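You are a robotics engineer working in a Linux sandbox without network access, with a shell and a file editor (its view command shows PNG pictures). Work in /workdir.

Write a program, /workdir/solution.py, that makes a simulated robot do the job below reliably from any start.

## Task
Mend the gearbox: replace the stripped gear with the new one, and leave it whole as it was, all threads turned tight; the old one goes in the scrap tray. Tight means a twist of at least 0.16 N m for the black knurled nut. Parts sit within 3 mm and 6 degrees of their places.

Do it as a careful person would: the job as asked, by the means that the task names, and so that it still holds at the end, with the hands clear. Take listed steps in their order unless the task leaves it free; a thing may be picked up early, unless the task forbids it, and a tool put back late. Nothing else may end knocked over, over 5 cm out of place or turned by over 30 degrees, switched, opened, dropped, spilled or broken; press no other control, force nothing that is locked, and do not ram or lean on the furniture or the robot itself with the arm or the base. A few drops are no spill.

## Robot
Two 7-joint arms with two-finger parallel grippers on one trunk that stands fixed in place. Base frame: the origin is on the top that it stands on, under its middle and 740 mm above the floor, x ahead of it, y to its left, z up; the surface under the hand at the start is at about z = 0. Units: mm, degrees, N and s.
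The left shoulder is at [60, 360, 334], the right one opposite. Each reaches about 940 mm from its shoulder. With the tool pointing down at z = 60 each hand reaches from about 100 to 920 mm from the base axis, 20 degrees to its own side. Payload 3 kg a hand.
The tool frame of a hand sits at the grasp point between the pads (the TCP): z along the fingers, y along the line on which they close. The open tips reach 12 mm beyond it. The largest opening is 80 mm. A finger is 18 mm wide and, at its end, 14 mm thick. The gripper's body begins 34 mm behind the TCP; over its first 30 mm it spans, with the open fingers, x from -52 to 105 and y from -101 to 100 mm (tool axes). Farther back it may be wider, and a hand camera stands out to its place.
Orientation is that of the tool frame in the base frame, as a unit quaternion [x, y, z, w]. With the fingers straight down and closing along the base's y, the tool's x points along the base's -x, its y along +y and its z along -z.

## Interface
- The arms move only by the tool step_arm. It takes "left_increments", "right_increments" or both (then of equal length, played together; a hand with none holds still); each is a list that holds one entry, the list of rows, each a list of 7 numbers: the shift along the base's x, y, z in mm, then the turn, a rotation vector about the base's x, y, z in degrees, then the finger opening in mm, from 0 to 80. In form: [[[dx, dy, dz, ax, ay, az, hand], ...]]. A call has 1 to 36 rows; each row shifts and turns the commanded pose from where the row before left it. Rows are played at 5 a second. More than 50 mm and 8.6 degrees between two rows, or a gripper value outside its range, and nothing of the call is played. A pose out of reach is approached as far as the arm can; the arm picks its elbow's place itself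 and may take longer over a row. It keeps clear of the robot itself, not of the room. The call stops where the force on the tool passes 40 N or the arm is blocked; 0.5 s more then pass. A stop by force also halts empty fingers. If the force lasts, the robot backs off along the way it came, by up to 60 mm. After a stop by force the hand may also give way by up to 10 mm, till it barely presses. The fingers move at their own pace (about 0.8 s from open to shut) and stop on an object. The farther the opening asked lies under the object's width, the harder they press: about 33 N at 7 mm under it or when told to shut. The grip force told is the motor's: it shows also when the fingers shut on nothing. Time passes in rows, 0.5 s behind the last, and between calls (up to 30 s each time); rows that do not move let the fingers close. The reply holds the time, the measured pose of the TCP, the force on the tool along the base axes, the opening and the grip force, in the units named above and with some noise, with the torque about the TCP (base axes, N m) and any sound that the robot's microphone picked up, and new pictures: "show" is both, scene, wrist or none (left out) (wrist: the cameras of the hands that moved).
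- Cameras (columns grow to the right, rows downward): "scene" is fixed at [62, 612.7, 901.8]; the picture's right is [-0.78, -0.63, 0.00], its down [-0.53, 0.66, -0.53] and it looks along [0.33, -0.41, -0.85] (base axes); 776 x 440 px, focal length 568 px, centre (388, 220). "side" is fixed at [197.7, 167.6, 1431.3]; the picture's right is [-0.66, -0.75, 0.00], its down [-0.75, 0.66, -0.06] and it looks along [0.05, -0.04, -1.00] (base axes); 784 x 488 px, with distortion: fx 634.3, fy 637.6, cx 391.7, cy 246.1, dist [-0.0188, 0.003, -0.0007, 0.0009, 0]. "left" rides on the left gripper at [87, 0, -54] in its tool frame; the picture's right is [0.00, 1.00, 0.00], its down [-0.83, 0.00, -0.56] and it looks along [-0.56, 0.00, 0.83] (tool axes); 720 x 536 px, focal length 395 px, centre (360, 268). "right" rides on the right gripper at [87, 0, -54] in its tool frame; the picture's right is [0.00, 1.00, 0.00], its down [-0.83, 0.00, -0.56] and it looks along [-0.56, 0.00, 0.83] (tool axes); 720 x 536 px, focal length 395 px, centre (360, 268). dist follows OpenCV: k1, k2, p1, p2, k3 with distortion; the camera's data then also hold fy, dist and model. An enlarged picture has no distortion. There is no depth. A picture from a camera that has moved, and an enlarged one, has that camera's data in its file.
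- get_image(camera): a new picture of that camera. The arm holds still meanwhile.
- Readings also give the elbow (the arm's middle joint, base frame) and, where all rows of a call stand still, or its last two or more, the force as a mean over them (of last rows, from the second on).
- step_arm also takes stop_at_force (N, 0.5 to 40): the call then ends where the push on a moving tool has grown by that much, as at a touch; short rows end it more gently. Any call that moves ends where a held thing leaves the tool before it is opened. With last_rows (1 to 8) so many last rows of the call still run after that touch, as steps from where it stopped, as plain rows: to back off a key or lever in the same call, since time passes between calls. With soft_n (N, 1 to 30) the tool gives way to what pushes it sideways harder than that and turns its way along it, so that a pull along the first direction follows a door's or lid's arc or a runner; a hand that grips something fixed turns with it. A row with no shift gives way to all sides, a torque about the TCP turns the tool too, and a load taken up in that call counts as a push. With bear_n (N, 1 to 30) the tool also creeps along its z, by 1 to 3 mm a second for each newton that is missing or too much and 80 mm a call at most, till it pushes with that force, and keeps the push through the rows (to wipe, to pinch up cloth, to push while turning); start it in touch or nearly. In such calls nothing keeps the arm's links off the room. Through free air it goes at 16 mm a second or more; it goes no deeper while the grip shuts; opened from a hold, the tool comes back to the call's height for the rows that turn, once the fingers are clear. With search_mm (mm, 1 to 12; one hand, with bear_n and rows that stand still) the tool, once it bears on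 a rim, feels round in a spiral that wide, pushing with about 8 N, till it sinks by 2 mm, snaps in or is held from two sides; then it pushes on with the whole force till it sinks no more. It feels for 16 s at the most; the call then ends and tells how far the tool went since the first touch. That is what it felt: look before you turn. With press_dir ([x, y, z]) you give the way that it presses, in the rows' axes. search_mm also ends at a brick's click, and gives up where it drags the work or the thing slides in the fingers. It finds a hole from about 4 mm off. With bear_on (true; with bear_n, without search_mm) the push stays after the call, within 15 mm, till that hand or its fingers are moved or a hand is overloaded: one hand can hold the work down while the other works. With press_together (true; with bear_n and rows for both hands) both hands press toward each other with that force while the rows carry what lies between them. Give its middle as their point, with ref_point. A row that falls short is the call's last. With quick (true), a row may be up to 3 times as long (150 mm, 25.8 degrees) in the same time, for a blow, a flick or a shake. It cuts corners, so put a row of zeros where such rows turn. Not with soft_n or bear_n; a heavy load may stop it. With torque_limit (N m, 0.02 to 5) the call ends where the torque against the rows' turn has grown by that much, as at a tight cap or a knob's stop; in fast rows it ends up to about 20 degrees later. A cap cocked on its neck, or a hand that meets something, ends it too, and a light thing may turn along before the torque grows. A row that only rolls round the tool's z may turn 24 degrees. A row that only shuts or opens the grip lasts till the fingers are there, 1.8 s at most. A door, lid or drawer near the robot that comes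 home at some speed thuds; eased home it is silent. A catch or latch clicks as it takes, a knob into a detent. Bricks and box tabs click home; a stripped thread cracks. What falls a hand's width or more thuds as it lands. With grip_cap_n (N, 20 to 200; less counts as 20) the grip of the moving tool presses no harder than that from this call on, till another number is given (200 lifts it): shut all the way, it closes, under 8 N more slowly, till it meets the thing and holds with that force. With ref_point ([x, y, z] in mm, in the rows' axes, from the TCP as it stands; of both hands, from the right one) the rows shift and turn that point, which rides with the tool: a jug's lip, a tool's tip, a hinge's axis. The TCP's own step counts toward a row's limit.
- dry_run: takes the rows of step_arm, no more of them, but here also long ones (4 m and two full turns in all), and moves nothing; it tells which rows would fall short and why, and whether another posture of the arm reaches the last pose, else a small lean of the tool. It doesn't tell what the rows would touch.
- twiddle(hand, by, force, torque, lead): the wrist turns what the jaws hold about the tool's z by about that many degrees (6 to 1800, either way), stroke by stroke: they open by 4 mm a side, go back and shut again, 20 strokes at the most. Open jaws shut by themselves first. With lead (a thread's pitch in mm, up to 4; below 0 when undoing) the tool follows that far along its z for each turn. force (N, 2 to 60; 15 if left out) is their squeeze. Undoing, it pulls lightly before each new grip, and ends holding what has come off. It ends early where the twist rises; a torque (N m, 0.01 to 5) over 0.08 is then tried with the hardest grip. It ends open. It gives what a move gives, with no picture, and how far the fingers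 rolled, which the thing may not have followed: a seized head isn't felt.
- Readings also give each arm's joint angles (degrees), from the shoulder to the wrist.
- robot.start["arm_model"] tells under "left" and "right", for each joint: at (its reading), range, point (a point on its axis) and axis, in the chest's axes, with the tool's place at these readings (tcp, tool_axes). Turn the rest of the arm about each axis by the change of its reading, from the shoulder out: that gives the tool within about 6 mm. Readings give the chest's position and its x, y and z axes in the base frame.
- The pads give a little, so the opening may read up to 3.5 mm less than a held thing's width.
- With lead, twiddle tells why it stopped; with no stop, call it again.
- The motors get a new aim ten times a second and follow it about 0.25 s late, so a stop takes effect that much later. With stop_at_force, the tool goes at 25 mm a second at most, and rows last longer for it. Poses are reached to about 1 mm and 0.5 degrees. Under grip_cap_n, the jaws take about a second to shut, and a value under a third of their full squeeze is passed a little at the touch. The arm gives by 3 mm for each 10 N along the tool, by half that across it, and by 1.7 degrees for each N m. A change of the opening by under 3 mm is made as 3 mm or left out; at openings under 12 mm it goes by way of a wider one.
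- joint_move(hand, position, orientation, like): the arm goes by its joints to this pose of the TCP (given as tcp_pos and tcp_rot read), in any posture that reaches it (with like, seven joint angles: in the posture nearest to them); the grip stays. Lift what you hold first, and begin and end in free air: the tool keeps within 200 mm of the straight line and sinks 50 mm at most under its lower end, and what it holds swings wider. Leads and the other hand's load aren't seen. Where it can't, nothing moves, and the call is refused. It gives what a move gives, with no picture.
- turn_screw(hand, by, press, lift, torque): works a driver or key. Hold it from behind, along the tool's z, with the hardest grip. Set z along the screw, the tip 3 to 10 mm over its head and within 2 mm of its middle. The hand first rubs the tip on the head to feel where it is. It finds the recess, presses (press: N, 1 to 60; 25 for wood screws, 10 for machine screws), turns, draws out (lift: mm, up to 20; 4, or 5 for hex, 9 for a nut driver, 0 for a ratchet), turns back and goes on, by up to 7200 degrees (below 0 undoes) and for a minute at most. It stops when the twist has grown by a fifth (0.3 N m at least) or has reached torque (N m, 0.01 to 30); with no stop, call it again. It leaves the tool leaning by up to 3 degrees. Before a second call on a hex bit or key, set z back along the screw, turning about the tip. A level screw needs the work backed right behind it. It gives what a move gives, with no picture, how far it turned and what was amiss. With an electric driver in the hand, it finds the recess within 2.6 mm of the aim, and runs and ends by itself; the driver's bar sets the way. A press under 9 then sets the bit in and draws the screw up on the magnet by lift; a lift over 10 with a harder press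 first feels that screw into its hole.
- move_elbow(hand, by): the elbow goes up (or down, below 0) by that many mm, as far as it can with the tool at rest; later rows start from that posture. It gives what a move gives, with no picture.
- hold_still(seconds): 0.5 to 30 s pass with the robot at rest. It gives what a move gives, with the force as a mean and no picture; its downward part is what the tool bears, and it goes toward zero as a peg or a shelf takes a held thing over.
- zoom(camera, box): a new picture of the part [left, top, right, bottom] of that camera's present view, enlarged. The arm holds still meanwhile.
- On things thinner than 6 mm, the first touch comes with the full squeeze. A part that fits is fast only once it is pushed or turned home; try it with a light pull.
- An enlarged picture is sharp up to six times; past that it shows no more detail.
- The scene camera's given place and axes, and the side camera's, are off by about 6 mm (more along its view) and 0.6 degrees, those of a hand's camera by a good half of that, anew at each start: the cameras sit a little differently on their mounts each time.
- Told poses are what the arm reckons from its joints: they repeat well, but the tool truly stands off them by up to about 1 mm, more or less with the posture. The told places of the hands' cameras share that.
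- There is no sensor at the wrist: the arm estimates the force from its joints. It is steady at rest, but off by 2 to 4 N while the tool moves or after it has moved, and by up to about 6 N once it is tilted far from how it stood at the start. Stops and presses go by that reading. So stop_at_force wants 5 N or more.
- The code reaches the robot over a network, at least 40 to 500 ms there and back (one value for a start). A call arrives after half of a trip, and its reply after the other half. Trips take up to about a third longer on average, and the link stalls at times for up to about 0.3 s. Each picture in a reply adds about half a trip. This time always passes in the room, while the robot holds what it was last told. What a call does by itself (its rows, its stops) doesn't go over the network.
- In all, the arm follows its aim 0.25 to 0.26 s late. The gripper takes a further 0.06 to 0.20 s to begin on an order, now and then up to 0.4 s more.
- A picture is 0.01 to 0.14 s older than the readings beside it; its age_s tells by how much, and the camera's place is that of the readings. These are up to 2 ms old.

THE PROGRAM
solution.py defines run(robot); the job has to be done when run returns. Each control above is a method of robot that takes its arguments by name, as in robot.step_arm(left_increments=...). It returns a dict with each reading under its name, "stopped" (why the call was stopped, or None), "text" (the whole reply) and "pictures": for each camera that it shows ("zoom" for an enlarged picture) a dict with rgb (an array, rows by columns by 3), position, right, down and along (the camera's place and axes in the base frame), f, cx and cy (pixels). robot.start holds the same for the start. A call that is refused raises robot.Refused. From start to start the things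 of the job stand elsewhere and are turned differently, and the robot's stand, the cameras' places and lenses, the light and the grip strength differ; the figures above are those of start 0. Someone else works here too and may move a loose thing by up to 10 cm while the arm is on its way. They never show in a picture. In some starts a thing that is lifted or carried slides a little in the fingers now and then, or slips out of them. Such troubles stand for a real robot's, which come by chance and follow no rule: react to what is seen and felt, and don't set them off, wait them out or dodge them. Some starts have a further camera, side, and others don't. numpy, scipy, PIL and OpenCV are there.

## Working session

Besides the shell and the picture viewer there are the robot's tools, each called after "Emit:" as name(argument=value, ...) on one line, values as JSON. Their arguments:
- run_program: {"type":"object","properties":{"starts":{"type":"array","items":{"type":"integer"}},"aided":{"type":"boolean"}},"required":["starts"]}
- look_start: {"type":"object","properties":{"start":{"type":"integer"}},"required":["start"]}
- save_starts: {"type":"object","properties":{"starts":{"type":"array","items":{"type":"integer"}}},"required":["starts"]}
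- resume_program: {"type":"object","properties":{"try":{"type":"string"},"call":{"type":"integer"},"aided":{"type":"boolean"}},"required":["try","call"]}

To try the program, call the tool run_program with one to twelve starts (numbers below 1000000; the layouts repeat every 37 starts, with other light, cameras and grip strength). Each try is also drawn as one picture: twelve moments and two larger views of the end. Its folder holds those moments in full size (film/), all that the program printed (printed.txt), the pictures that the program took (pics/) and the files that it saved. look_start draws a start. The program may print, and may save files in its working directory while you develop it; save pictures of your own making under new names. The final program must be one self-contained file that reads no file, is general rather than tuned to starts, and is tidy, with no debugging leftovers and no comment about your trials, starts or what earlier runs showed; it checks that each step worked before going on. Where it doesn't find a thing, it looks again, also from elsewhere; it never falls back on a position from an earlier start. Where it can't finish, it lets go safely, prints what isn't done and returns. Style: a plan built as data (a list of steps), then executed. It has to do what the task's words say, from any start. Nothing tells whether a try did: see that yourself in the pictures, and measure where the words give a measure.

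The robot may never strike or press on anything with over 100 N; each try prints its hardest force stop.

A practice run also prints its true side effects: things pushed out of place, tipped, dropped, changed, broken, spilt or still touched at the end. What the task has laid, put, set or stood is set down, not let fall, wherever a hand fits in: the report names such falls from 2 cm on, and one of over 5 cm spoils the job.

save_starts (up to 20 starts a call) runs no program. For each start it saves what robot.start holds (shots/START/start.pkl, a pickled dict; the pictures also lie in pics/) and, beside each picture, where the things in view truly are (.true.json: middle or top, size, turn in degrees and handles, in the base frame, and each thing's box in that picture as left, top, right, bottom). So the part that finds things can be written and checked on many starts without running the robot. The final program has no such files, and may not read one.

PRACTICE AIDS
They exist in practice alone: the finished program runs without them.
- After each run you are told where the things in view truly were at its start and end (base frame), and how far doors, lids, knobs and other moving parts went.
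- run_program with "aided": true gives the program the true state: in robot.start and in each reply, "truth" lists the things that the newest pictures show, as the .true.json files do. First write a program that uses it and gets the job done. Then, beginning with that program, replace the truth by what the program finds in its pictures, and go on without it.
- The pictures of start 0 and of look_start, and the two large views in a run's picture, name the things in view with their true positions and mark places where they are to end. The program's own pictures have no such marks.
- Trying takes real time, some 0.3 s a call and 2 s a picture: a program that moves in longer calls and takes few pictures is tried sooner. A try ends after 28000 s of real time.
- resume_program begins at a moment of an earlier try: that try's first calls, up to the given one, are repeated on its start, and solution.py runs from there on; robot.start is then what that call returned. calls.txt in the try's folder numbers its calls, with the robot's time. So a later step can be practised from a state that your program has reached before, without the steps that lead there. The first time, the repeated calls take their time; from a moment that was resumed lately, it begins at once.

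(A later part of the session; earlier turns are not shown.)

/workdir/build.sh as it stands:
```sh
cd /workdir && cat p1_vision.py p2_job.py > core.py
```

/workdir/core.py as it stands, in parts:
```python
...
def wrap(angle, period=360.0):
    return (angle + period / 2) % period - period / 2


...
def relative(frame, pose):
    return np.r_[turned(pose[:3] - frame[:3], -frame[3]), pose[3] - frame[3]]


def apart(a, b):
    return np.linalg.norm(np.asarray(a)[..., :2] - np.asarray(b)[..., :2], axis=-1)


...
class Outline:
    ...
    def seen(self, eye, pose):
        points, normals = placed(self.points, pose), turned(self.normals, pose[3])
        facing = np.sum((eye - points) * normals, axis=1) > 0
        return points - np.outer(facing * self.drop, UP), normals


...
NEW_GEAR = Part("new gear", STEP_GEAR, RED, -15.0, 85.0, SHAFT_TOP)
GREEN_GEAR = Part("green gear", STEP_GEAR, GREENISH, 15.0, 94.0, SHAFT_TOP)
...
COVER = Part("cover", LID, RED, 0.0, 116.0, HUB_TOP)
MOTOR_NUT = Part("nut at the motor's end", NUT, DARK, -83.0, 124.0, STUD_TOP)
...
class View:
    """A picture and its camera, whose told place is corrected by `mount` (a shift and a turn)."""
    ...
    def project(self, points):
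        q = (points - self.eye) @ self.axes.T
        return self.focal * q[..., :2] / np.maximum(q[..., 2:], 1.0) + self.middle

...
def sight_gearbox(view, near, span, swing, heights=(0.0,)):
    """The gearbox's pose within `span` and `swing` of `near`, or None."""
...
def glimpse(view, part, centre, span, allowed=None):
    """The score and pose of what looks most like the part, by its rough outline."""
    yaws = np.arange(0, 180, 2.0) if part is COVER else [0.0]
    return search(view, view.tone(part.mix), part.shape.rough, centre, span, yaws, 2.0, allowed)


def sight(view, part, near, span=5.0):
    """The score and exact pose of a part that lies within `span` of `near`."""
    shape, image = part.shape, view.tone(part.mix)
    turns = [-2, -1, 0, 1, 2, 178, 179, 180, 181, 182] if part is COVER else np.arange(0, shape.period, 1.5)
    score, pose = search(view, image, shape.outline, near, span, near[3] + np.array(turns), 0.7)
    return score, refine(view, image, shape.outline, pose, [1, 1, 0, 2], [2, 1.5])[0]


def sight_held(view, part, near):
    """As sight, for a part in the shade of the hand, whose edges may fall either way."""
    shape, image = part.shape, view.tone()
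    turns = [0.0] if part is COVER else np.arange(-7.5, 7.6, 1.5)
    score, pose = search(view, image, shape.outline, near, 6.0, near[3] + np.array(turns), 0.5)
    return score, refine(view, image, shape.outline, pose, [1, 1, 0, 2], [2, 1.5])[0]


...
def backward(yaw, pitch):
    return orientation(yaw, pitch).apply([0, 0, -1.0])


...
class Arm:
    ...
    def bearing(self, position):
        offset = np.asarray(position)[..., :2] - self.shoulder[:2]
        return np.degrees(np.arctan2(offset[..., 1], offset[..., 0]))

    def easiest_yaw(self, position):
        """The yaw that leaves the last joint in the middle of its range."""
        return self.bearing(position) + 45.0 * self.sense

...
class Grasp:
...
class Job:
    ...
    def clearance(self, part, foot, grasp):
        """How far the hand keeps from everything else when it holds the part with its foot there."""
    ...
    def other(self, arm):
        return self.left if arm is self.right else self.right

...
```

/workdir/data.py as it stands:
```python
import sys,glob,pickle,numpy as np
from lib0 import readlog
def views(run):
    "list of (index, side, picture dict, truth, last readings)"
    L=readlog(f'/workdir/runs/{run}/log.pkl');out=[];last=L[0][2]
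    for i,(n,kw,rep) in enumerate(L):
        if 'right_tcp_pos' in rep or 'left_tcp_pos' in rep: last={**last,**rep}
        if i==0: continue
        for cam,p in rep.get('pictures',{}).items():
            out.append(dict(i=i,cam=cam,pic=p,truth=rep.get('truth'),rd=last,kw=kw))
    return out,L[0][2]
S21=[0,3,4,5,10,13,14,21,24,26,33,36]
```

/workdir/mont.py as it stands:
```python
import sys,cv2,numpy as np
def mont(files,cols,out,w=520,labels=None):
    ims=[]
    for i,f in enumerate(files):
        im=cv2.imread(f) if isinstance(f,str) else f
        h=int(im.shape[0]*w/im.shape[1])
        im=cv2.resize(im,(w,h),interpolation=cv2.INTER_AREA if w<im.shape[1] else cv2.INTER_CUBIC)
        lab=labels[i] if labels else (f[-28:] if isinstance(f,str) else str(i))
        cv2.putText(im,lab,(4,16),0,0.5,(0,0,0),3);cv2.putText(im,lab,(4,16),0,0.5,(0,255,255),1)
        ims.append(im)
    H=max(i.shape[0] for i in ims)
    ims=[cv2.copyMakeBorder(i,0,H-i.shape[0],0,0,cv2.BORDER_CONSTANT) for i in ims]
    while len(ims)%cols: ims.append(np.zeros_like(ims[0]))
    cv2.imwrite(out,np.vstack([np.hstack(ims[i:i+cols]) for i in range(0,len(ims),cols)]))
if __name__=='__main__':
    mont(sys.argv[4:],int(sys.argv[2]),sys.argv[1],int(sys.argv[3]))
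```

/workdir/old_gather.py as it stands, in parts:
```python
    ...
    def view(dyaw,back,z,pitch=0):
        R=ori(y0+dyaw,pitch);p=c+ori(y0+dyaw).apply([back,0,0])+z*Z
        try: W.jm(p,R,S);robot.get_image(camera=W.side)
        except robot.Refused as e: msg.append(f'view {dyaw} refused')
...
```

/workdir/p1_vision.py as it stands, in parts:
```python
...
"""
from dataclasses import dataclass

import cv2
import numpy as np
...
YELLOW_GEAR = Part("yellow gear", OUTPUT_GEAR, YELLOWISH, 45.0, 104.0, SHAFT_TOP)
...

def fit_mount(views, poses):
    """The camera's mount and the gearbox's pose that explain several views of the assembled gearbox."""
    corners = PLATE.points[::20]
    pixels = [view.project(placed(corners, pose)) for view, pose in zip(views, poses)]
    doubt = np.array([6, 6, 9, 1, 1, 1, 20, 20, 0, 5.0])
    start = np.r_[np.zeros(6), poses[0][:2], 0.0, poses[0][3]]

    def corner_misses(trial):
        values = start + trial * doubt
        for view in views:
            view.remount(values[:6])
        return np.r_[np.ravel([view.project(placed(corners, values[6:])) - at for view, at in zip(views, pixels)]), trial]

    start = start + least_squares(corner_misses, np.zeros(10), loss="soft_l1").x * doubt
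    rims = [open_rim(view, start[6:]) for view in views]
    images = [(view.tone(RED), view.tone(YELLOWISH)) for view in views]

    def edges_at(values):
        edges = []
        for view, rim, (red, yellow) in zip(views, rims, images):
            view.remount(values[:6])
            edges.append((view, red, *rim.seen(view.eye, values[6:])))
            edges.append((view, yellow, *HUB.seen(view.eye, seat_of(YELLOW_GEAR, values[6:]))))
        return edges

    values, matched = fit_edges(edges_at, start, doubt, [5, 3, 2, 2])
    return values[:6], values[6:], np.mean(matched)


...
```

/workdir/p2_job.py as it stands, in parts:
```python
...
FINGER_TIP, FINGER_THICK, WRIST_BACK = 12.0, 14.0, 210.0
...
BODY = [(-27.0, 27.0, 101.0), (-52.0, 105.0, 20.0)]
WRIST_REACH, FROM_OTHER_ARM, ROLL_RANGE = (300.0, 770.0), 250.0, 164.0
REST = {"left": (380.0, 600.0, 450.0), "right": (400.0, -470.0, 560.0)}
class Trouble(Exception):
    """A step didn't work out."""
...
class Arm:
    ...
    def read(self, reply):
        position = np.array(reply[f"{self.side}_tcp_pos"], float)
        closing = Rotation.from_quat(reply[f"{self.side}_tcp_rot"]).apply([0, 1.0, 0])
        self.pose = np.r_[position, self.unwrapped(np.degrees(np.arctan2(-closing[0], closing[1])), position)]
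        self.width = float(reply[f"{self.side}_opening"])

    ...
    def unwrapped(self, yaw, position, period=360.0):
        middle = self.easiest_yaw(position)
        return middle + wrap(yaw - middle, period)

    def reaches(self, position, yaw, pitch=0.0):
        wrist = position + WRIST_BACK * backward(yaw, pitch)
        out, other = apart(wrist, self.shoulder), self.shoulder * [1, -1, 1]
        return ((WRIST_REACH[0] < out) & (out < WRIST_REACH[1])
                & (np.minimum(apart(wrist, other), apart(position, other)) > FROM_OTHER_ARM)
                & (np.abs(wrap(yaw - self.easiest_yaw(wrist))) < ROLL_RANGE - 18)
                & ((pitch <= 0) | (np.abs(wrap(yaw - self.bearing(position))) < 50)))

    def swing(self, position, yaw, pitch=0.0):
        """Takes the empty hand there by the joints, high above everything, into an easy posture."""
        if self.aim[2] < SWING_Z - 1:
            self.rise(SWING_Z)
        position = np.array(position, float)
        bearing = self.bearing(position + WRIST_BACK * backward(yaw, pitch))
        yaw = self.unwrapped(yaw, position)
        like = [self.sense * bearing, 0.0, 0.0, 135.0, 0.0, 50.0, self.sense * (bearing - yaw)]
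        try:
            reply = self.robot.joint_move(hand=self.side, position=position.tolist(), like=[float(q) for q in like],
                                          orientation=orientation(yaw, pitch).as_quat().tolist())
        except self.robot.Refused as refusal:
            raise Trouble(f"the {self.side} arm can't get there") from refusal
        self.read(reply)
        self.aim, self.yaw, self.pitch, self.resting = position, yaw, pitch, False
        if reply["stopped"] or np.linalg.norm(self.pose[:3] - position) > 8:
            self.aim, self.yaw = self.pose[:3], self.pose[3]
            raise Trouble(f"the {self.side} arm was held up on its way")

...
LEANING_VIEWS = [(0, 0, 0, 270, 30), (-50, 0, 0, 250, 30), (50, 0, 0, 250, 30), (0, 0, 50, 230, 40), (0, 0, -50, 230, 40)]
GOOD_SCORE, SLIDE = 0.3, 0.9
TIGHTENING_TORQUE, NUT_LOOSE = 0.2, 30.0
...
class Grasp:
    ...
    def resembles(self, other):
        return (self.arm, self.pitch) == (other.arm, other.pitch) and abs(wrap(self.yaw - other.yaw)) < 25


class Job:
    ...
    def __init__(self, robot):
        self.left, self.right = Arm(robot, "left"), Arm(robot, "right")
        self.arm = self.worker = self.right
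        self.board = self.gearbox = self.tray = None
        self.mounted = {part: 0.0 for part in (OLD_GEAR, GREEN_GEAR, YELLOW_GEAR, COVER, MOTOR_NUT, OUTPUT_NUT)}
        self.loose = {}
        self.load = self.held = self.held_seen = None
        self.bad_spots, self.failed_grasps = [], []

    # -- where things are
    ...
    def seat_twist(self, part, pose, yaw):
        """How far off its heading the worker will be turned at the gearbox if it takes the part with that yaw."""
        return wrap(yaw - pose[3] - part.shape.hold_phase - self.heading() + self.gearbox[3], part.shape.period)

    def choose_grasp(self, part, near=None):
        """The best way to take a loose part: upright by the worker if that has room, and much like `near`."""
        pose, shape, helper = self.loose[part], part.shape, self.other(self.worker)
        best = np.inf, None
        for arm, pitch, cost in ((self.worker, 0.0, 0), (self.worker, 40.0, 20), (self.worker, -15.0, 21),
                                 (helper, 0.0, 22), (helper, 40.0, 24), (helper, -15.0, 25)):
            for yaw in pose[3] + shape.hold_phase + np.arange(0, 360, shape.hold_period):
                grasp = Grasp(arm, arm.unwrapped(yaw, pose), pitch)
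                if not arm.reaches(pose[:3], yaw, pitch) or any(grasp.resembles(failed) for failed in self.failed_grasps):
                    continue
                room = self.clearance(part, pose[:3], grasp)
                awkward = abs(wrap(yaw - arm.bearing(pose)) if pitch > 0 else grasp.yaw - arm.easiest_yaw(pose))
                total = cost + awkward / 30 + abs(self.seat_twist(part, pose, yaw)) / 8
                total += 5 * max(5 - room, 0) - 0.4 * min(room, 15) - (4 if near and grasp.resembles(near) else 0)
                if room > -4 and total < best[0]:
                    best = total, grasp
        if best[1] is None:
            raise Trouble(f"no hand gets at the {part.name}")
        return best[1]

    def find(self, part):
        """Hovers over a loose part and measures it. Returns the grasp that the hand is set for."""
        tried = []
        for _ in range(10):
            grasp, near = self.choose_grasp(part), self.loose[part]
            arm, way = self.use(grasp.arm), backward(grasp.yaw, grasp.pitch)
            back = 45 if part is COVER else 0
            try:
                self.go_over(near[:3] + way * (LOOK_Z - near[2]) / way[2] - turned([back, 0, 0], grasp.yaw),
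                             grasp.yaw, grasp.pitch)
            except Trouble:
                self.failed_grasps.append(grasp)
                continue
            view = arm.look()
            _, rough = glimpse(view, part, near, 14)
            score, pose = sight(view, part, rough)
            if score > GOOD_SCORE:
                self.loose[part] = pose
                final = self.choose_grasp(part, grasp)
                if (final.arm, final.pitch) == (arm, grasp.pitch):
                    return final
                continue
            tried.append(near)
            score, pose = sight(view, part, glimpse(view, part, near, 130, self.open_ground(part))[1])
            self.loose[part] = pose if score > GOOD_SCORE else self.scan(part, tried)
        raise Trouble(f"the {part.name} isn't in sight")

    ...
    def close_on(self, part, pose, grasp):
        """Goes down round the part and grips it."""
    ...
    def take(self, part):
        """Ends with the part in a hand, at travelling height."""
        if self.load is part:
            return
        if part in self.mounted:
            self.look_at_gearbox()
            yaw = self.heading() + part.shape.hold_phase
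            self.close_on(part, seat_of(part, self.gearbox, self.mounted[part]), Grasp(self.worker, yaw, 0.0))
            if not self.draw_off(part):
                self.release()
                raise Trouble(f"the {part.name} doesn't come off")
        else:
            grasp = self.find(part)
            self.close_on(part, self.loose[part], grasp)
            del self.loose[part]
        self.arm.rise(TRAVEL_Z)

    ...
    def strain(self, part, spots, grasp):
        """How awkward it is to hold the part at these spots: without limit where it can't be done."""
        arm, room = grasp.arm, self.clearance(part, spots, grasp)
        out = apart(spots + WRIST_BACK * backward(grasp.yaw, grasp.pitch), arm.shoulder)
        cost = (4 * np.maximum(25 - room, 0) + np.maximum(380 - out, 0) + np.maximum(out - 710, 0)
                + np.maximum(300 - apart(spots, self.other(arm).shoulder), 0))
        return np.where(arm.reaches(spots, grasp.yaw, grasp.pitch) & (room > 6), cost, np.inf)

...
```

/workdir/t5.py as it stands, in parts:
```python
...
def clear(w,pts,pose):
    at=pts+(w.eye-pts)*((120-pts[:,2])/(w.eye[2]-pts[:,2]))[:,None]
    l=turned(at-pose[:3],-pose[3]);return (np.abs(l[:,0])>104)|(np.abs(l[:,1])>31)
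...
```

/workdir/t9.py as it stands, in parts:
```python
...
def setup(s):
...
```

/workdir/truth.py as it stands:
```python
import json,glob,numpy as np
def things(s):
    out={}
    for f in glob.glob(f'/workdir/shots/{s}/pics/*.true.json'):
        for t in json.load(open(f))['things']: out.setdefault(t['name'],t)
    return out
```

View /workdir/v/m.png

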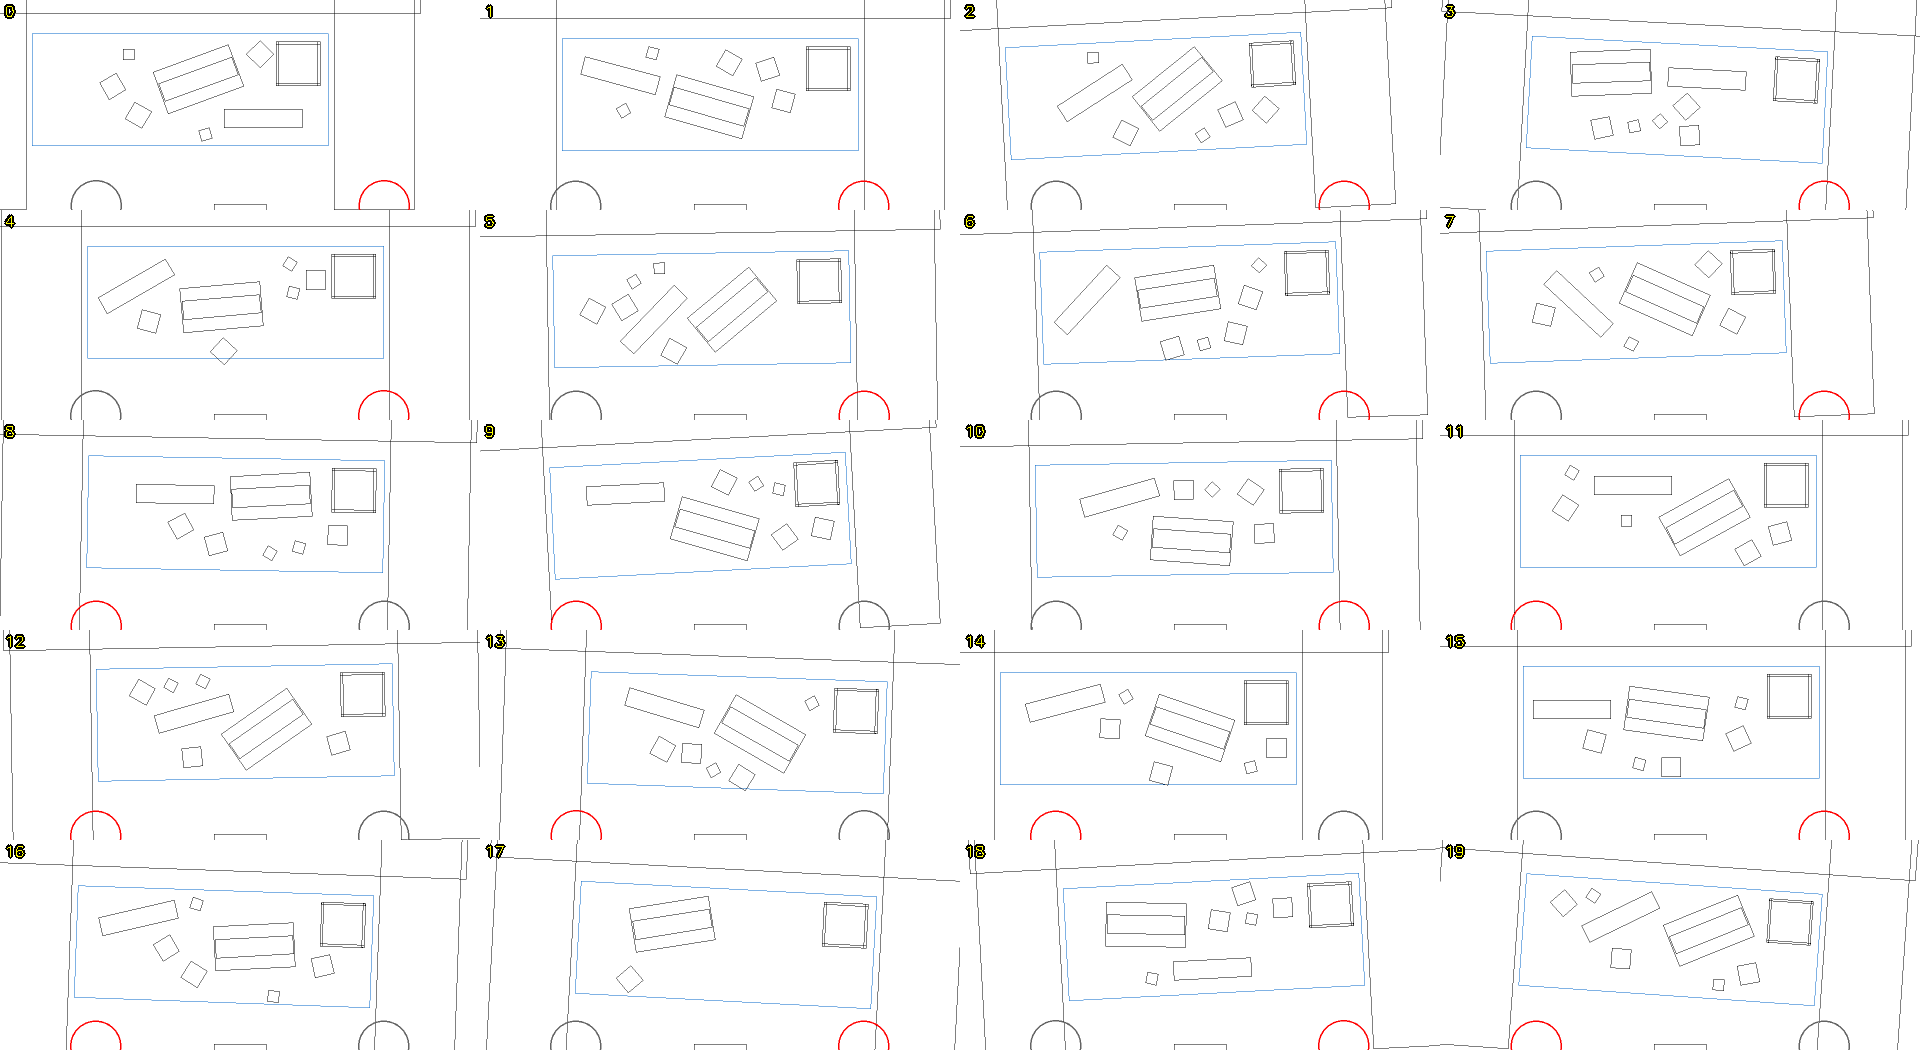

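```bash
cd /workdir && cat > t10.py <<'E'
from core import *
from t9 import *
np.set_printoptions(precision=0,suppress=True,linewidth=200)
for s in (17,25,32,35,2,4,23,10,18,6):
    J=setup(s);p=J.loose[NEW_GEAR];print(s,p,'rL %d rR %d'%(apart(p,J.left.shoulder),apart(p,J.right.shoulder)),'rel',relative(J.gearbox,p)[:2])
    for a in J.left,J.right:
        o=[]
        for pitch in (0,15,25,32,40,-15):
            b=[]
            for yaw in np.arange(0,360,6.):
                w=p[:3]+210*backward(yaw,pitch);r=apart(w,a.shoulder);ro=apart(w,J.other(a).shoulder)
                if 300<r<770 and ro>235 and abs(wrap(yaw-a.easiest_yaw(w)))<146:
                    b.append((min(J.clearance(NEW_GEAR,p[:3],Grasp(a,yaw,pitch)),20),-abs(wrap(yaw-a.bearing(p),180)),wrap(yaw-a.bearing(p)),r,ro))
            if b: m=max(b);o.append('p%d: c%d y%d r%d/%d'%(pitch,m[0],*m[2:]))
        print('   ',a.side[0],*o,sep=' | ')
E
python3 t10.py
```

```text
17 [227. 226.  12. -50.] rL 214 rR 609 rel [-127. -119.]
    | l | p25: c0 y-3 r302/575 | p32: c-3 y44 r303/658 | p40: c-27 y32 r335/646
    | r | p15: c10 y-62 r636/252 | p25: c9 y-62 r655/278 | p32: c-2 y153 r511/235 | p40: c2 y153 r491/246 | p-15: c10 y117 r636/252
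25 [233. 207.  12. -23.] rL 231 rR 592 rel [-144.  -97.]
    | l | p25: c1 y35 r307/615 | p32: c-16 y29 r332/612 | p40: c-30 y-42 r342/471
    | r | p15: c8 y-73 r610/274 | p25: c1 y-79 r615/307 | p32: c-16 y-85 r612/332 | p40: c-3 y142 r491/241 | p-15: c7 y106 r610/274
32 [230. 182.  12. -65.] rL 245 rR 568 rel [ -19. -137.]
    | l | p15: c-4 y4 r300/547 | p25: c5 y34 r323/583 | p32: c-14 y16 r354/554 | p40: c-7 y-79 r301/442 | p-15: c-24 y178 r300/542
    | r | p0: c20 y-66 r568/245 | p15: c16 y-84 r575/292 | p25: c9 y137 r506/240 | p32: c15 y137 r491/244 | p40: c20 y131 r489/237 | p-15: c4 y-42 r529/239
35 [ 221.  207.   12. -103.] rL 222 rR 589 rel [ -68. -163.]
    | l | p25: c20 y13 r309/574 | p32: c12 y19 r329/584 | p40: c13 y-64 r305/454
    | r | p15: c20 y-44 r629/243 | p25: c20 y159 r506/249 | p32: c20 y165 r482/270 | p40: c20 y165 r459/285 | p-15: c17 y-20 r538/235
2 [ 249.  271.   12. -155.] rL 208 rR 658 rel [-232.   54.]
    | l | p32: c20 y-16 r317/619 | p40: c20 y43 r320/743
    | r | p15: c20 y-31 r705/235 | p25: c20 y-175 r570/244 | p32: c20 y-13 r767/244 | p40: c20 y-43 r762/306 | p-15: c20 y148 r705/235
4 [222.  41.  12. 137.] rL 357 rR 432 rel [  -5. -110.]
    | l | p0: c2 y69 r357/432 | p15: c-5 y-86 r364/390 | p25: c5 y-110 r336/398 | p32: c15 y-110 r334/392 | p40: c3 y-92 r376/348 | p-15: c18 y63 r336/414
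    | r | p0: c2 y-62 r432/357 | p15: c-5 y141 r390/364 | p25: c5 y117 r398/336 | p32: c15 y117 r392/334 | p40: c4 y93 r443/279 | p-15: c18 y-68 r414/336
23 [240.  51.  12. -82.] rL 357 rR 448 rel [  20. -112.]
    | l | p0: c4 y65 r357/448 | p15: c-3 y-138 r319/446 | p25: c7 y-114 r331/412 | p32: c17 y-114 r327/405 | p40: c20 y-96 r368/360 | p-15: c20 y59 r333/429
    | r | p0: c4 y-60 r448/357 | p15: c-3 y95 r446/319 | p25: c7 y119 r412/331 | p32: c17 y119 r405/327 | p40: c20 y137 r360/368 | p-15: c20 y-48 r414/350
10 [272. 178.  12.  33.] rL 279 rR 578 rel [-157.  -12.]
    | l | p15: c-16 y-19 r331/546 | p25: c-15 y82 r303/658 | p32: c0 y88 r303/683 | p40: c5 y88 r313/706 | p-15: c-30 y172 r333/556
    | r | p0: c2 y-170 r578/279 | p15: c-3 y-8 r632/274 | p25: c2 y-14 r664/286 | p32: c2 y-14 r686/292 | p40: c5 y-20 r706/313 | p-15: c15 y-170 r631/257
18 [255.  96.  12. -54.] rL 328 rR 495 rel [  41. -107.]
    | l | p0: c0 y53 r328/495 | p15: c-5 y-96 r326/453 | p25: c4 y-96 r330/428 | p32: c11 y-102 r323/421 | p40: c20 y-108 r312/419 | p-15: c20 y59 r304/471
    | r | p0: c0 y-66 r495/328 | p15: c-5 y143 r453/326 | p25: c4 y143 r428/330 | p32: c12 y113 r463/277 | p40: c20 y131 r419/312 | p-15: c20 y-54 r466/309
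6 [253. 254.  12.  40.] rL 220 rR 643 rel [-213.  -82.]
    | l | p25: c20 y-1 r308/630 | p32: c19 y-49 r304/549 | p40: c15 y46 r327/730
    | r | p15: c20 y179 r589/236 | p25: c20 y-12 r730/239 | p32: c19 y-6 r754/238 | p40: c15 y-54 r730/327 | p-15: c20 y0 r589/236
```

```bash
cd /workdir && python3 - <<'E'
s=open('p2_job.py').read()
def rep(a,b,c=1):
    global s
    assert s.count(a)>=1,a
    s=s.replace(a,b)
def between(a,b,new):
    global s
    i=s.index(a);j=s.index(b,i)
    s=s[:i]+new+s[j:]
rep("WRIST_REACH, FROM_OTHER_ARM, ROLL_RANGE = (300.0, 770.0), 250.0, 164.0","WRIST_REACH, ROLL_RANGE = (300.0, 770.0), 164.0\nWRIST_FROM_OTHER_ARM, TCP_FROM_OTHER_ARM = 240.0, 195.0")
rep("& (np.minimum(apart(wrist, other), apart(position, other)) > FROM_OTHER_ARM)","& (apart(wrist, other) > WRIST_FROM_OTHER_ARM) & (apart(position, other) > TCP_FROM_OTHER_ARM)")
rep("((pitch <= 0) | (np.abs","((pitch <= 15) | (np.abs")
between("    def choose_grasp(","    def find(",'''    def choose_grasp(self, part, near=None):
        """The best way to take a loose part: upright by the worker if that has room, and much like `near`."""
        pose, shape, best = self.loose[part], part.shape, (np.inf, None)
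        for arm, pitch in product((self.left, self.right), PITCHES):
            for yaw in pose[3] + shape.hold_phase + np.arange(0, 360, shape.hold_period):
                if not arm.reaches(pose[:3], yaw, pitch):
                    continue
                grasp = Grasp(arm, arm.unwrapped(yaw, pose), pitch)
                room = self.clearance(part, pose[:3], grasp)
                awkward = wrap(yaw - arm.bearing(pose)) if pitch > 15 else grasp.yaw - arm.easiest_yaw(pose)
                cost = 0 if arm is self.worker and not pitch else 16 + 2 * (arm is not self.worker) + abs(pitch) / 10
                cost += 5 * max(5 - room, 0) - 0.4 * min(room, 15) + arm.stretch(pose[:3], yaw, pitch) / 12
                cost += abs(awkward) / 30 + abs(self.seat_twist(part, pose, yaw)) / 8
                cost += 10 * sum(map(grasp.resembles, self.failed_grasps)) - 4 * bool(near and grasp.resembles(near))
                if room > -4 and cost < best[0]:
                    best = cost, grasp
        if best[1] is None:
            raise Trouble(f"no hand gets at the {part.name}")
        return best[1]

''')
rep('''    def swing(self''','''    def stretch(self, position, yaw, pitch):
        """By how much a pose that the arm reaches lies outside its comfortable range."""
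        wrist, other = position + WRIST_BACK * backward(yaw, pitch), self.shoulder * [1, -1, 1]
        out = apart(wrist, self.shoulder)
        return (np.maximum(360 - out, 0) + np.maximum(out - 710, 0)
                + np.maximum(300 - apart(wrist, other), 0) + np.maximum(260 - apart(position, other), 0))

    def swing(self''')
between("        arm, room = grasp.arm, self.clearance(part, spots, grasp)","        return np.where(arm.reaches(spots, grasp.yaw",'''        arm, room = grasp.arm, self.clearance(part, spots, grasp)
        cost = 4 * np.maximum(25 - room, 0) + 8 * np.maximum(14 - room, 0) + arm.stretch(spots, grasp.yaw, grasp.pitch)
''')
rep("GOOD_SCORE, SLIDE","PITCHES = (0.0, 15.0, -15.0, 28.0, 40.0)\nGOOD_SCORE, SLIDE")
rep('''            self.close_on(part, self.loose[part], grasp)
''','''            self.failed_grasps.append(grasp)
            self.close_on(part, self.loose[part], grasp)
            self.failed_grasps.clear()
''')
rep("        self.failed_grasps = []\n        if part in","        if part in")
rep("fit_mount(views, poses)","fit_mount(views, poses, YELLOW_GEAR in self.mounted)")
open('p2_job.py','w').write(s)
s=open('p1_vision.py').read()
rep("from dataclasses import dataclass\n","from dataclasses import dataclass\nfrom itertools import product\n")
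rep("def fit_mount(views, poses):","def fit_mount(views, poses, with_hub):")
rep("of the assembled gearbox.","of it.")
rep("            edges.append((view, yellow,","            if with_hub:\n                edges.append((view, yellow,")
open('p1_vision.py','w').write(s)
E
sh build.sh; python3 t8.py | cut -c1-130
```

```text
0 r l p40 y-25 c20 st151 c21 166/r476/c22 131/r742/c27 199/r365/c32 223/r651/c20 148/r483/c8 tray 7 8 | 30 6 20 32 27 22 6.1s
1 r l p40 y-15 c37 st438 c24 271/r652/c25 273/r338/c24 232/r686/c27 241/r625/c23 308/r723/c23 tray 7 8 | 22 25 24 27 30 25 6.1s
2 r l p28 y-21 c20 st366 c24 168/r387/c25 195/r728/c30 206/r684/c33 307/r766/c27 197/r590/c23 tray 7 8 | 26 23 14 33 30 25 6.3s
3 r r p0 y31 c59 139/r514/c25 236/r461/c24 240/r431/c32 250/r348/c47 143/r588/c23 tray 7 8 | 43 23 112 32 24 25 5.9s
4 r r p0 y-63 c3 96/r363/c25 269/r426/c24 219/r698/c39 229/r632/c25 227/r373/c30 tray 8 8 | 3 30 25 39 13 25 6.2s
5 r l p40 y-5 c54 st102 c26 309/r665/c27 195/r630/c25 197/r577/c28 303/r656/c30 194/r502/c22 tray 7 8 | 40 22 24 28 25 13 6.2s
6 r l p28 y-3 c24 st389 c27 132/r363/c24 277/r426/c27 226/r704/c30 136/r428/c21 199/r613/c24 tray 7 8 | 23 13 16 30 13 24 6.5s
7 r l p40 y20 c21 st142 c46 177/r514/c26 98/r669/c24 223/r685/c18 134/r328/c24 133/r476/c11 tray 7 8 | 49 11 22 23 24 26 6.2s
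8 l l p0 y-1 c14 169/r471/c28 156/r423/c28 221/r357/c28 357/r361/c33 146/r559/c23 tray 8 7 | 14 23 30 28 28 28 6.5s
9 l l p40 y-12 c20 st449 c16 137/r573/c25 252/r612/c26 239/r352/c24 227/r663/c25 194/r302/c16 tray 8 7 | 15 14 25 24 26 25 6.2s
10 r r p-15 y-179 c14 st328 c25 137/r473/c17 96/r605/c24 209/r646/c26 145/r525/c13 168/r305/c26 tray 7 8 | 18 26 11 26 24 17 6.7s
11 l l p40 y16 c43 st130 c22 290/r429/c28 230/r372/c33 203/r360/c23 223/r325/c25 174/r644/c23 tray 8 7 | 21 23 14 23 33 28 6.3s
12 l l p0 y-51 c30 312/r420/c38 271/r362/c25 207/r370/c24 167/r666/c26 129/r578/c14 tray 8 8 | 30 14 26 24 25 38 6.1s
13 l l p28 y-14 c38 st93 c18 263/r438/c25 177/r423/c28 194/r357/c29 134/r676/c19 125/r424/c16 tray 8 8 | 23 16 19 29 28 24 7.6s
14 l l p40 y-8 c62 st155 c6 260/r389/c19 262/r516/c22 318/r332/c21 169/r585/c14 139/r305/c22 tray 8 4 | 25 22 14 21 22 19 6.8s
15 r l p28 y4 c44 st372 c25 112/r390/c25 138/r495/c24 236/r704/c28 233/r620/c27 131/r418/c21 tray 7 8 | 23 21 27 28 24 28 7.1s
16 l l p40 y-15 c24 st147 c21 249/r434/c23 177/r460/c16 298/r337/c21 145/r605/c20 180/r301/c14 tray 8 7 | 22 14 12 21 16 23 6.7s
17 r r p-15 y115 c8 st116 c30 104/r418/c28 330/r380/c29 202/r365/c30 278/r365/c27 211/r443/c22 tray 8 8 | 24 22 14 30 29 28 7.6s
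18 r r p-15 y-48 c12 st159 c35 123/r456/c26 167/r508/c26 209/r372/c30 220/r366/c45 277/r422/c27 tray 8 8 | 17 27 47 35 26 13 7.8s
19 l l p40 y4 c46 st120 c30 174/r481/c24 215/r376/c25 206/r373/c18 224/r343/c25 141/r570/c25 tray 8 4 | 24 25 23 18 25 24 6.9s
20 r r p0 y-68 c10 102/r361/c24 254/r360/c24 222/r744/c28 235/r689/c19 219/r304/c30 tray 7 8 | 10 30 15 28 24 24 6.1s
21 r r p0 y173 c28 99/r374/c29 265/r464/c25 187/r712/c24 188/r392/c29 239/r311/c25 tray 7 8 | 28 14 29 24 25 29 6.2s
22 r l p40 y15 c57 st92 c24 269/r648/c31 203/r707/c30 241/r684/c24 126/r309/c15 140/r461/c11 tray 5 8 | 21 11 15 24 88 31 6.9s
23 r r p0 y-52 c3 96/r414/c25 269/r357/c26 215/r725/c29 216/r712/c24 189/r472/c25 tray 7 8 | 3 25 24 29 26 23 6.9s
24 l l p40 y-10 c91 st119 c33 160/r405/c28 277/r360/c43 198/r403/c27 323/r313/c53 421/r348/c24 tray 8 8 | 35 24 39 27 29 28 6.7s
25 r r p-15 y107 c7 st128 c34 168/r455/c29 131/r523/c22 188/r336/c21 314/r769/c32 151/r431/c11 tray 7 8 | 32 11 30 21 22 29 6.2s
26 l l p40 y-10 c28 st446 c13 263/r339/c23 268/r661/c25 198/r407/c26 226/r308/c24 305/r419/c26 tray 5 8 | 14 26 22 26 28 23 6.1s
27 r l p40 y14 c22 st364 c17 172/r514/c24 138/r714/c26 231/r704/c30 138/r442/c16 332/r769/c26 tray 7 8 | 16 42 16 30 26 24 6.3s
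28 l l p40 y13 c34 st452 c20 135/r619/c24 164/r344/c24 250/r359/c25 198/r329/c25 245/r663/c17 tray 8 7 | 5 17 25 25 24 24 6.0s
29 r r p-15 y45 c34 st485 c25 272/r632/c24 130/r682/c25 238/r698/c29 133/r311/c24 170/r547/c24 tray 7 8 | 25 24 22 29 25 17 6.0s
30 r r p-15 y64 c26 st197 c27 197/r477/c24 236/r358/c25 217/r663/c30 250/r704/c18 212/r312/c17 tray 5 7 | 17 17 14 30 25 24 6.9s
31 l l p28 y-17 c30 st432 c23 131/r639/c25 102/r318/c24 219/r373/c24 143/r626/c19 163/r571/c19 tray 8 8 | 7 19 19 24 24 23 6.3s
32 r r p0 y-65 c26 97/r429/c25 295/r446/c24 203/r384/c31 185/r363/c32 195/r746/c25 tray 7 8 | 26 25 24 31 24 23 5.1s
33 l l p40 y-17 c46 st129 c27 163/r443/c25 139/r373/c28 240/r389/c24 133/r516/c23 191/r352/c21 tray 8 7 | 34 21 14 24 28 25 6.4s
34 r r p0 y-52 c22 98/r382/c21 107/r710/c31 199/r355/c25 129/r424/c17 178/r602/c24 tray 7 8 | 22 13 17 25 31 21 5.7s
35 r l p28 y12 c12 st198 c28 95/r463/c26 167/r523/c28 199/r401/c35 168/r593/c24 180/r682/c14 tray 7 8 | 14 14 21 35 28 26 5.4s
36 r l p40 y-23 c20 st450 c26 134/r484/c25 286/r446/c26 207/r706/c26 133/r328/c23 124/r557/c12 tray 7 8 | 21 12 21 26 26 25 3.2s
```

```bash
cd /workdir && python3 - <<'E'
from data import *
from mont import mont
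import cv2
ims=[];lab=[]
for run in ('010_start1','012_start1','013_start1','017_start1','018_start1'):
    try: V,st=views(run)
    except Exception as e: print(run,e);continue
    for k,v in enumerate(V):
        if v['cam']=='right':
            ims.append(cv2.cvtColor(np.asarray(v['pic']['rgb']),cv2.COLOR_RGB2BGR));lab.append('%s:%d z%d'%(run[:3],k,v['rd']['right_tcp_pos'][2]))
print(len(ims))
mont(ims[:64],8,'v/m.png',245,lab)
E
```

```text
54
```

View /workdir/v/m.png

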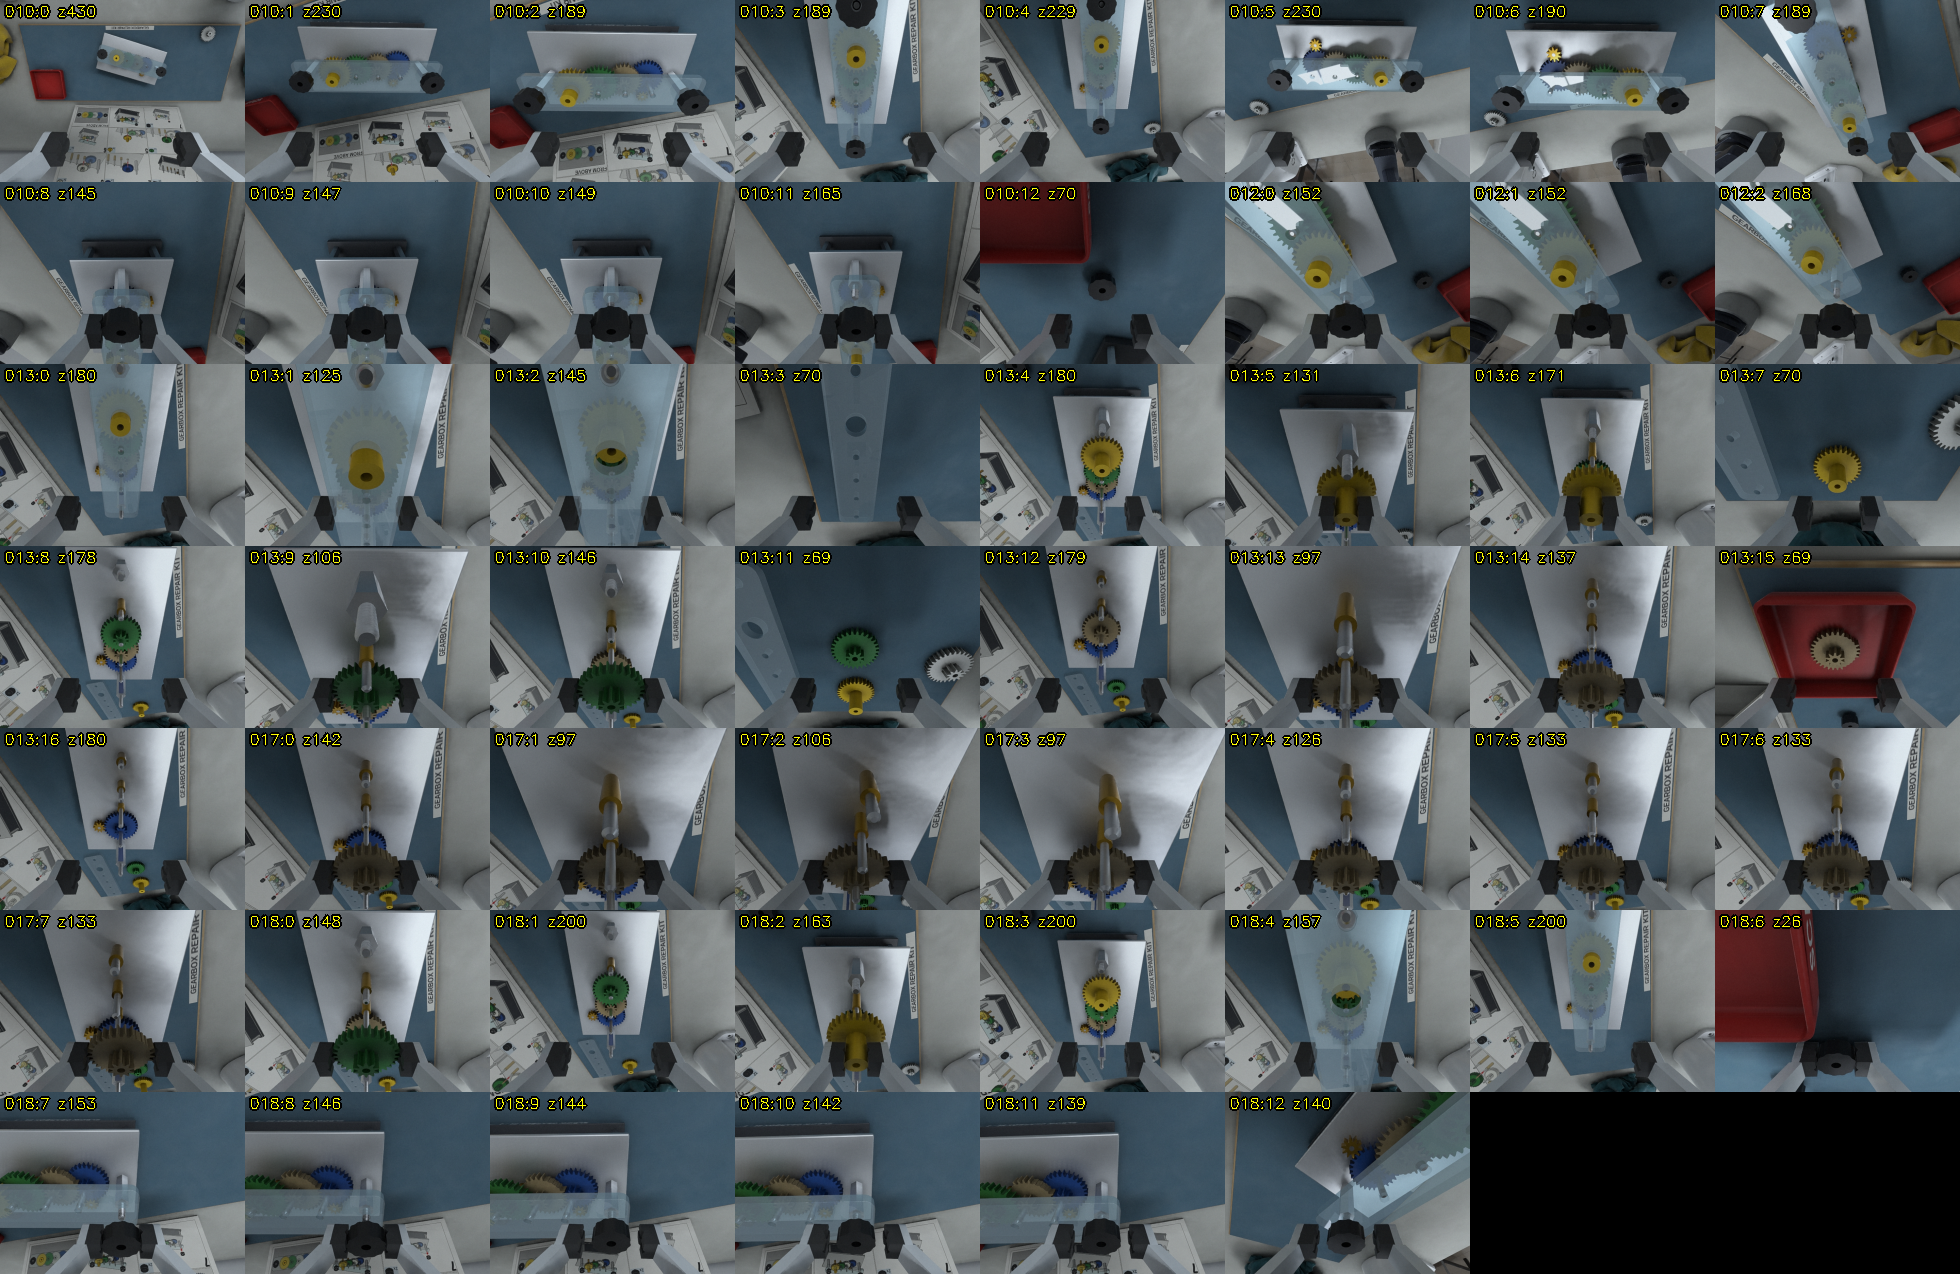

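```bash
cd /workdir && cat > dbg.py <<'E'
import cv2,numpy as np
from core import *
def overlay(view,outline,pose,size=None,scale=4,gain=1.5,color=(0,255,0)):
    pts,_=outline.seen(view.eye,pose);px=view.project(pts);c=np.clip((px.min(0)+px.max(0))/2,0,[720,536])
    h=int(size or min(np.ptp(px,axis=0).max()/2+15,268));scale=300/h
    M=np.array([[scale,0,300-scale*c[0]],[0,scale,300-scale*c[1]]])
    im=cv2.warpAffine(np.clip(view.rgb[...,::-1]*gain,0,255).astype(np.uint8),M,(600,600),flags=cv2.INTER_CUBIC)
    for p in px[::2]*scale+M[:,2]: cv2.circle(im,(int(round(p[0])),int(round(p[1]))),1,color,-1)
    return im
E
cat > t11.py <<'E'
from data import *
from core import *
from dbg import *
from mont import mont
np.set_printoptions(precision=2,suppress=True,linewidth=200)
m=pickle.load(open('v/cal.pkl','rb'))[1][:6]
R={r:views(r+'_start1')[0] for r in('010','012','013','018')}
def tr(v,name,near):
    c=[t for t in v['truth'] if t['name']==name];t=min(c,key=lambda t:np.linalg.norm(np.array(t['centre'][:2])-near[:2]));return np.r_[t['centre'][:2],t['foot_top_z'][0],t['yaw']]
def pose(v):
    p=np.array(v['rd']['right_tcp_pos']);c=Rotation.from_quat(v['rd']['right_tcp_rot']).apply([0,1,0]);return np.r_[p,np.degrees(np.arctan2(-c[0],c[1]))]
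ims=[];lab=[]
for r,k,part,name in(('010',12,MOTOR_NUT,'black knurled nut'),('013',3,COVER,'clear gear cover'),('013',11,COVER,'clear gear cover')):
    v=R[r][k];w=View(v['pic'],m);t=tr(v,name,pose(v))
    s0,g=glimpse(w,part,t+[4,4,0,0],14);s,p=sight(w,part,g);print(r,k,t,'%.2f'%s0,g-t,'%.2f'%s,p-t)
    ims.append(overlay(w,part.shape.outline,p,gain=2));lab.append(r+':%d'%k)
for r,k,part,name in(('010',9,MOTOR_NUT,'black knurled nut'),('012',2,MOTOR_NUT,'black knurled nut'),('018',7,MOTOR_NUT,'black knurled nut'),('013',1,COVER,'clear gear cover'),('013',2,COVER,'clear gear cover'),('018',4,COVER,'clear gear cover'),
   ('013',5,YELLOW_GEAR,'yellow output gear'),('013',6,YELLOW_GEAR,'yellow output gear'),('013',10,GREEN_GEAR,'green gear')):
    v=R[r][k];w=View(v['pic'],m)
    try:t=tr(v,name,pose(v))
    except Exception: print('no truth',r,k);continue
    s,p=sight_held(w,part,t);print(r,k,relative(pose(v),t),'%.2f'%s,relative(t,p),sight_gearbox(w,np.r_[308,27,0,-106.],8,3))
    ims.append(overlay(w,part.shape.outline,p,gain=2 if part is not COVER else 1.3));lab.append(r+':%d'%k)
mont(ims,4,'v/m.png',480,lab)
E
python3 t11.py
```

```text
010 12 [ 338. -182.   12.   20.] 0.75 [  2.   0.   0. -20.] 0.66 [1.29 0.7  0.   4.36]
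013 3 [420. 281.  12. -90.] 0.57 [  0.  16.   0. 180.] 0.39 [  0.86  18.75   0.   359.4 ]
013 11 [420. 281.  12. -90.] 0.34 [  2.  -2.   0. 178.] 0.40 [  0.99  -0.08   0.   359.65]
010 9 [ -0.92  -0.78 -17.     1.01] 0.53 [-0.33  1.28  0.    3.99] [ 307.44   26.95    0.   -105.7 ]
012 2 [  0.5   -0.63 -20.9   29.44] 0.59 [-0.89  0.99  0.    3.84] None
018 7 [ -0.11  -0.75 -13.8  -69.94] 0.47 [-1.05  0.66  0.    4.01] [ 306.72   27.62    0.   -105.04]Traceback (most recent call last):
  File "/workdir/t11.py", line 22, in <module>
    s,p=sight_held(w,part,t);print(r,k,relative(pose(v),t),'%.2f'%s,relative(t,p),sight_gearbox(w,np.r_[308,27,0,-106.],8,3))
                                                                                  ~~~~~~~~~~~~~^^^^^^^^^^^^^^^^^^^^^^^^^^^^^
  File "/workdir/core.py", line 345, in sight_gearbox
    pose, matched = refine(view, image, rim, pose, [3, 3, 3 if len(heights) > 1 else 0, 2], [5, 3, 2])
                    ~~~~~~^^^^^^^^^^^^^^^^^^^^^^^^^^^^^^^^^^^^^^^^^^^^^^^^^^^^^^^^^^^^^^^^^^^^^^^^^^^^
  File "/workdir/core.py", line 327, in refine
    return fit_edges(lambda trial: [(view, image, *outline.seen(view.eye, trial))], pose, doubt, reaches)
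  File "/workdir/core.py", line 311, in fit_edges
    found = [match_edges(*edges, reach) for edges in edges_at(start + change * doubt)]
             ~~~~~~~~~~~^^^^^^^^^^^^^^^
  File "/workdir/core.py", line 292, in match_edges
    profile = view.sample(image, pixels[:, None] + offsets[None, :, None] * across[:, None])
  File "/workdir/core.py", line 236, in sample
    return cv2.remap(image, pixels[..., 0], pixels[..., 1], cv2.INTER_LINEAR, borderMode=cv2.BORDER_REPLICATE)
           ~~~~~~~~~^^^^^^^^^^^^^^^^^^^^^^^^^^^^^^^^^^^^^^^^^^^^^^^^^^^^^^^^^^^^^^^^^^^^^^^^^^^^^^^^^^^^^^^^^^
cv2.error: OpenCV(4.12.0) /io/opencv/modules/imgproc/src/imgwarp.cpp:1703: error: (-215:Assertion failed) !_map1.empty() in function 'remap'
```

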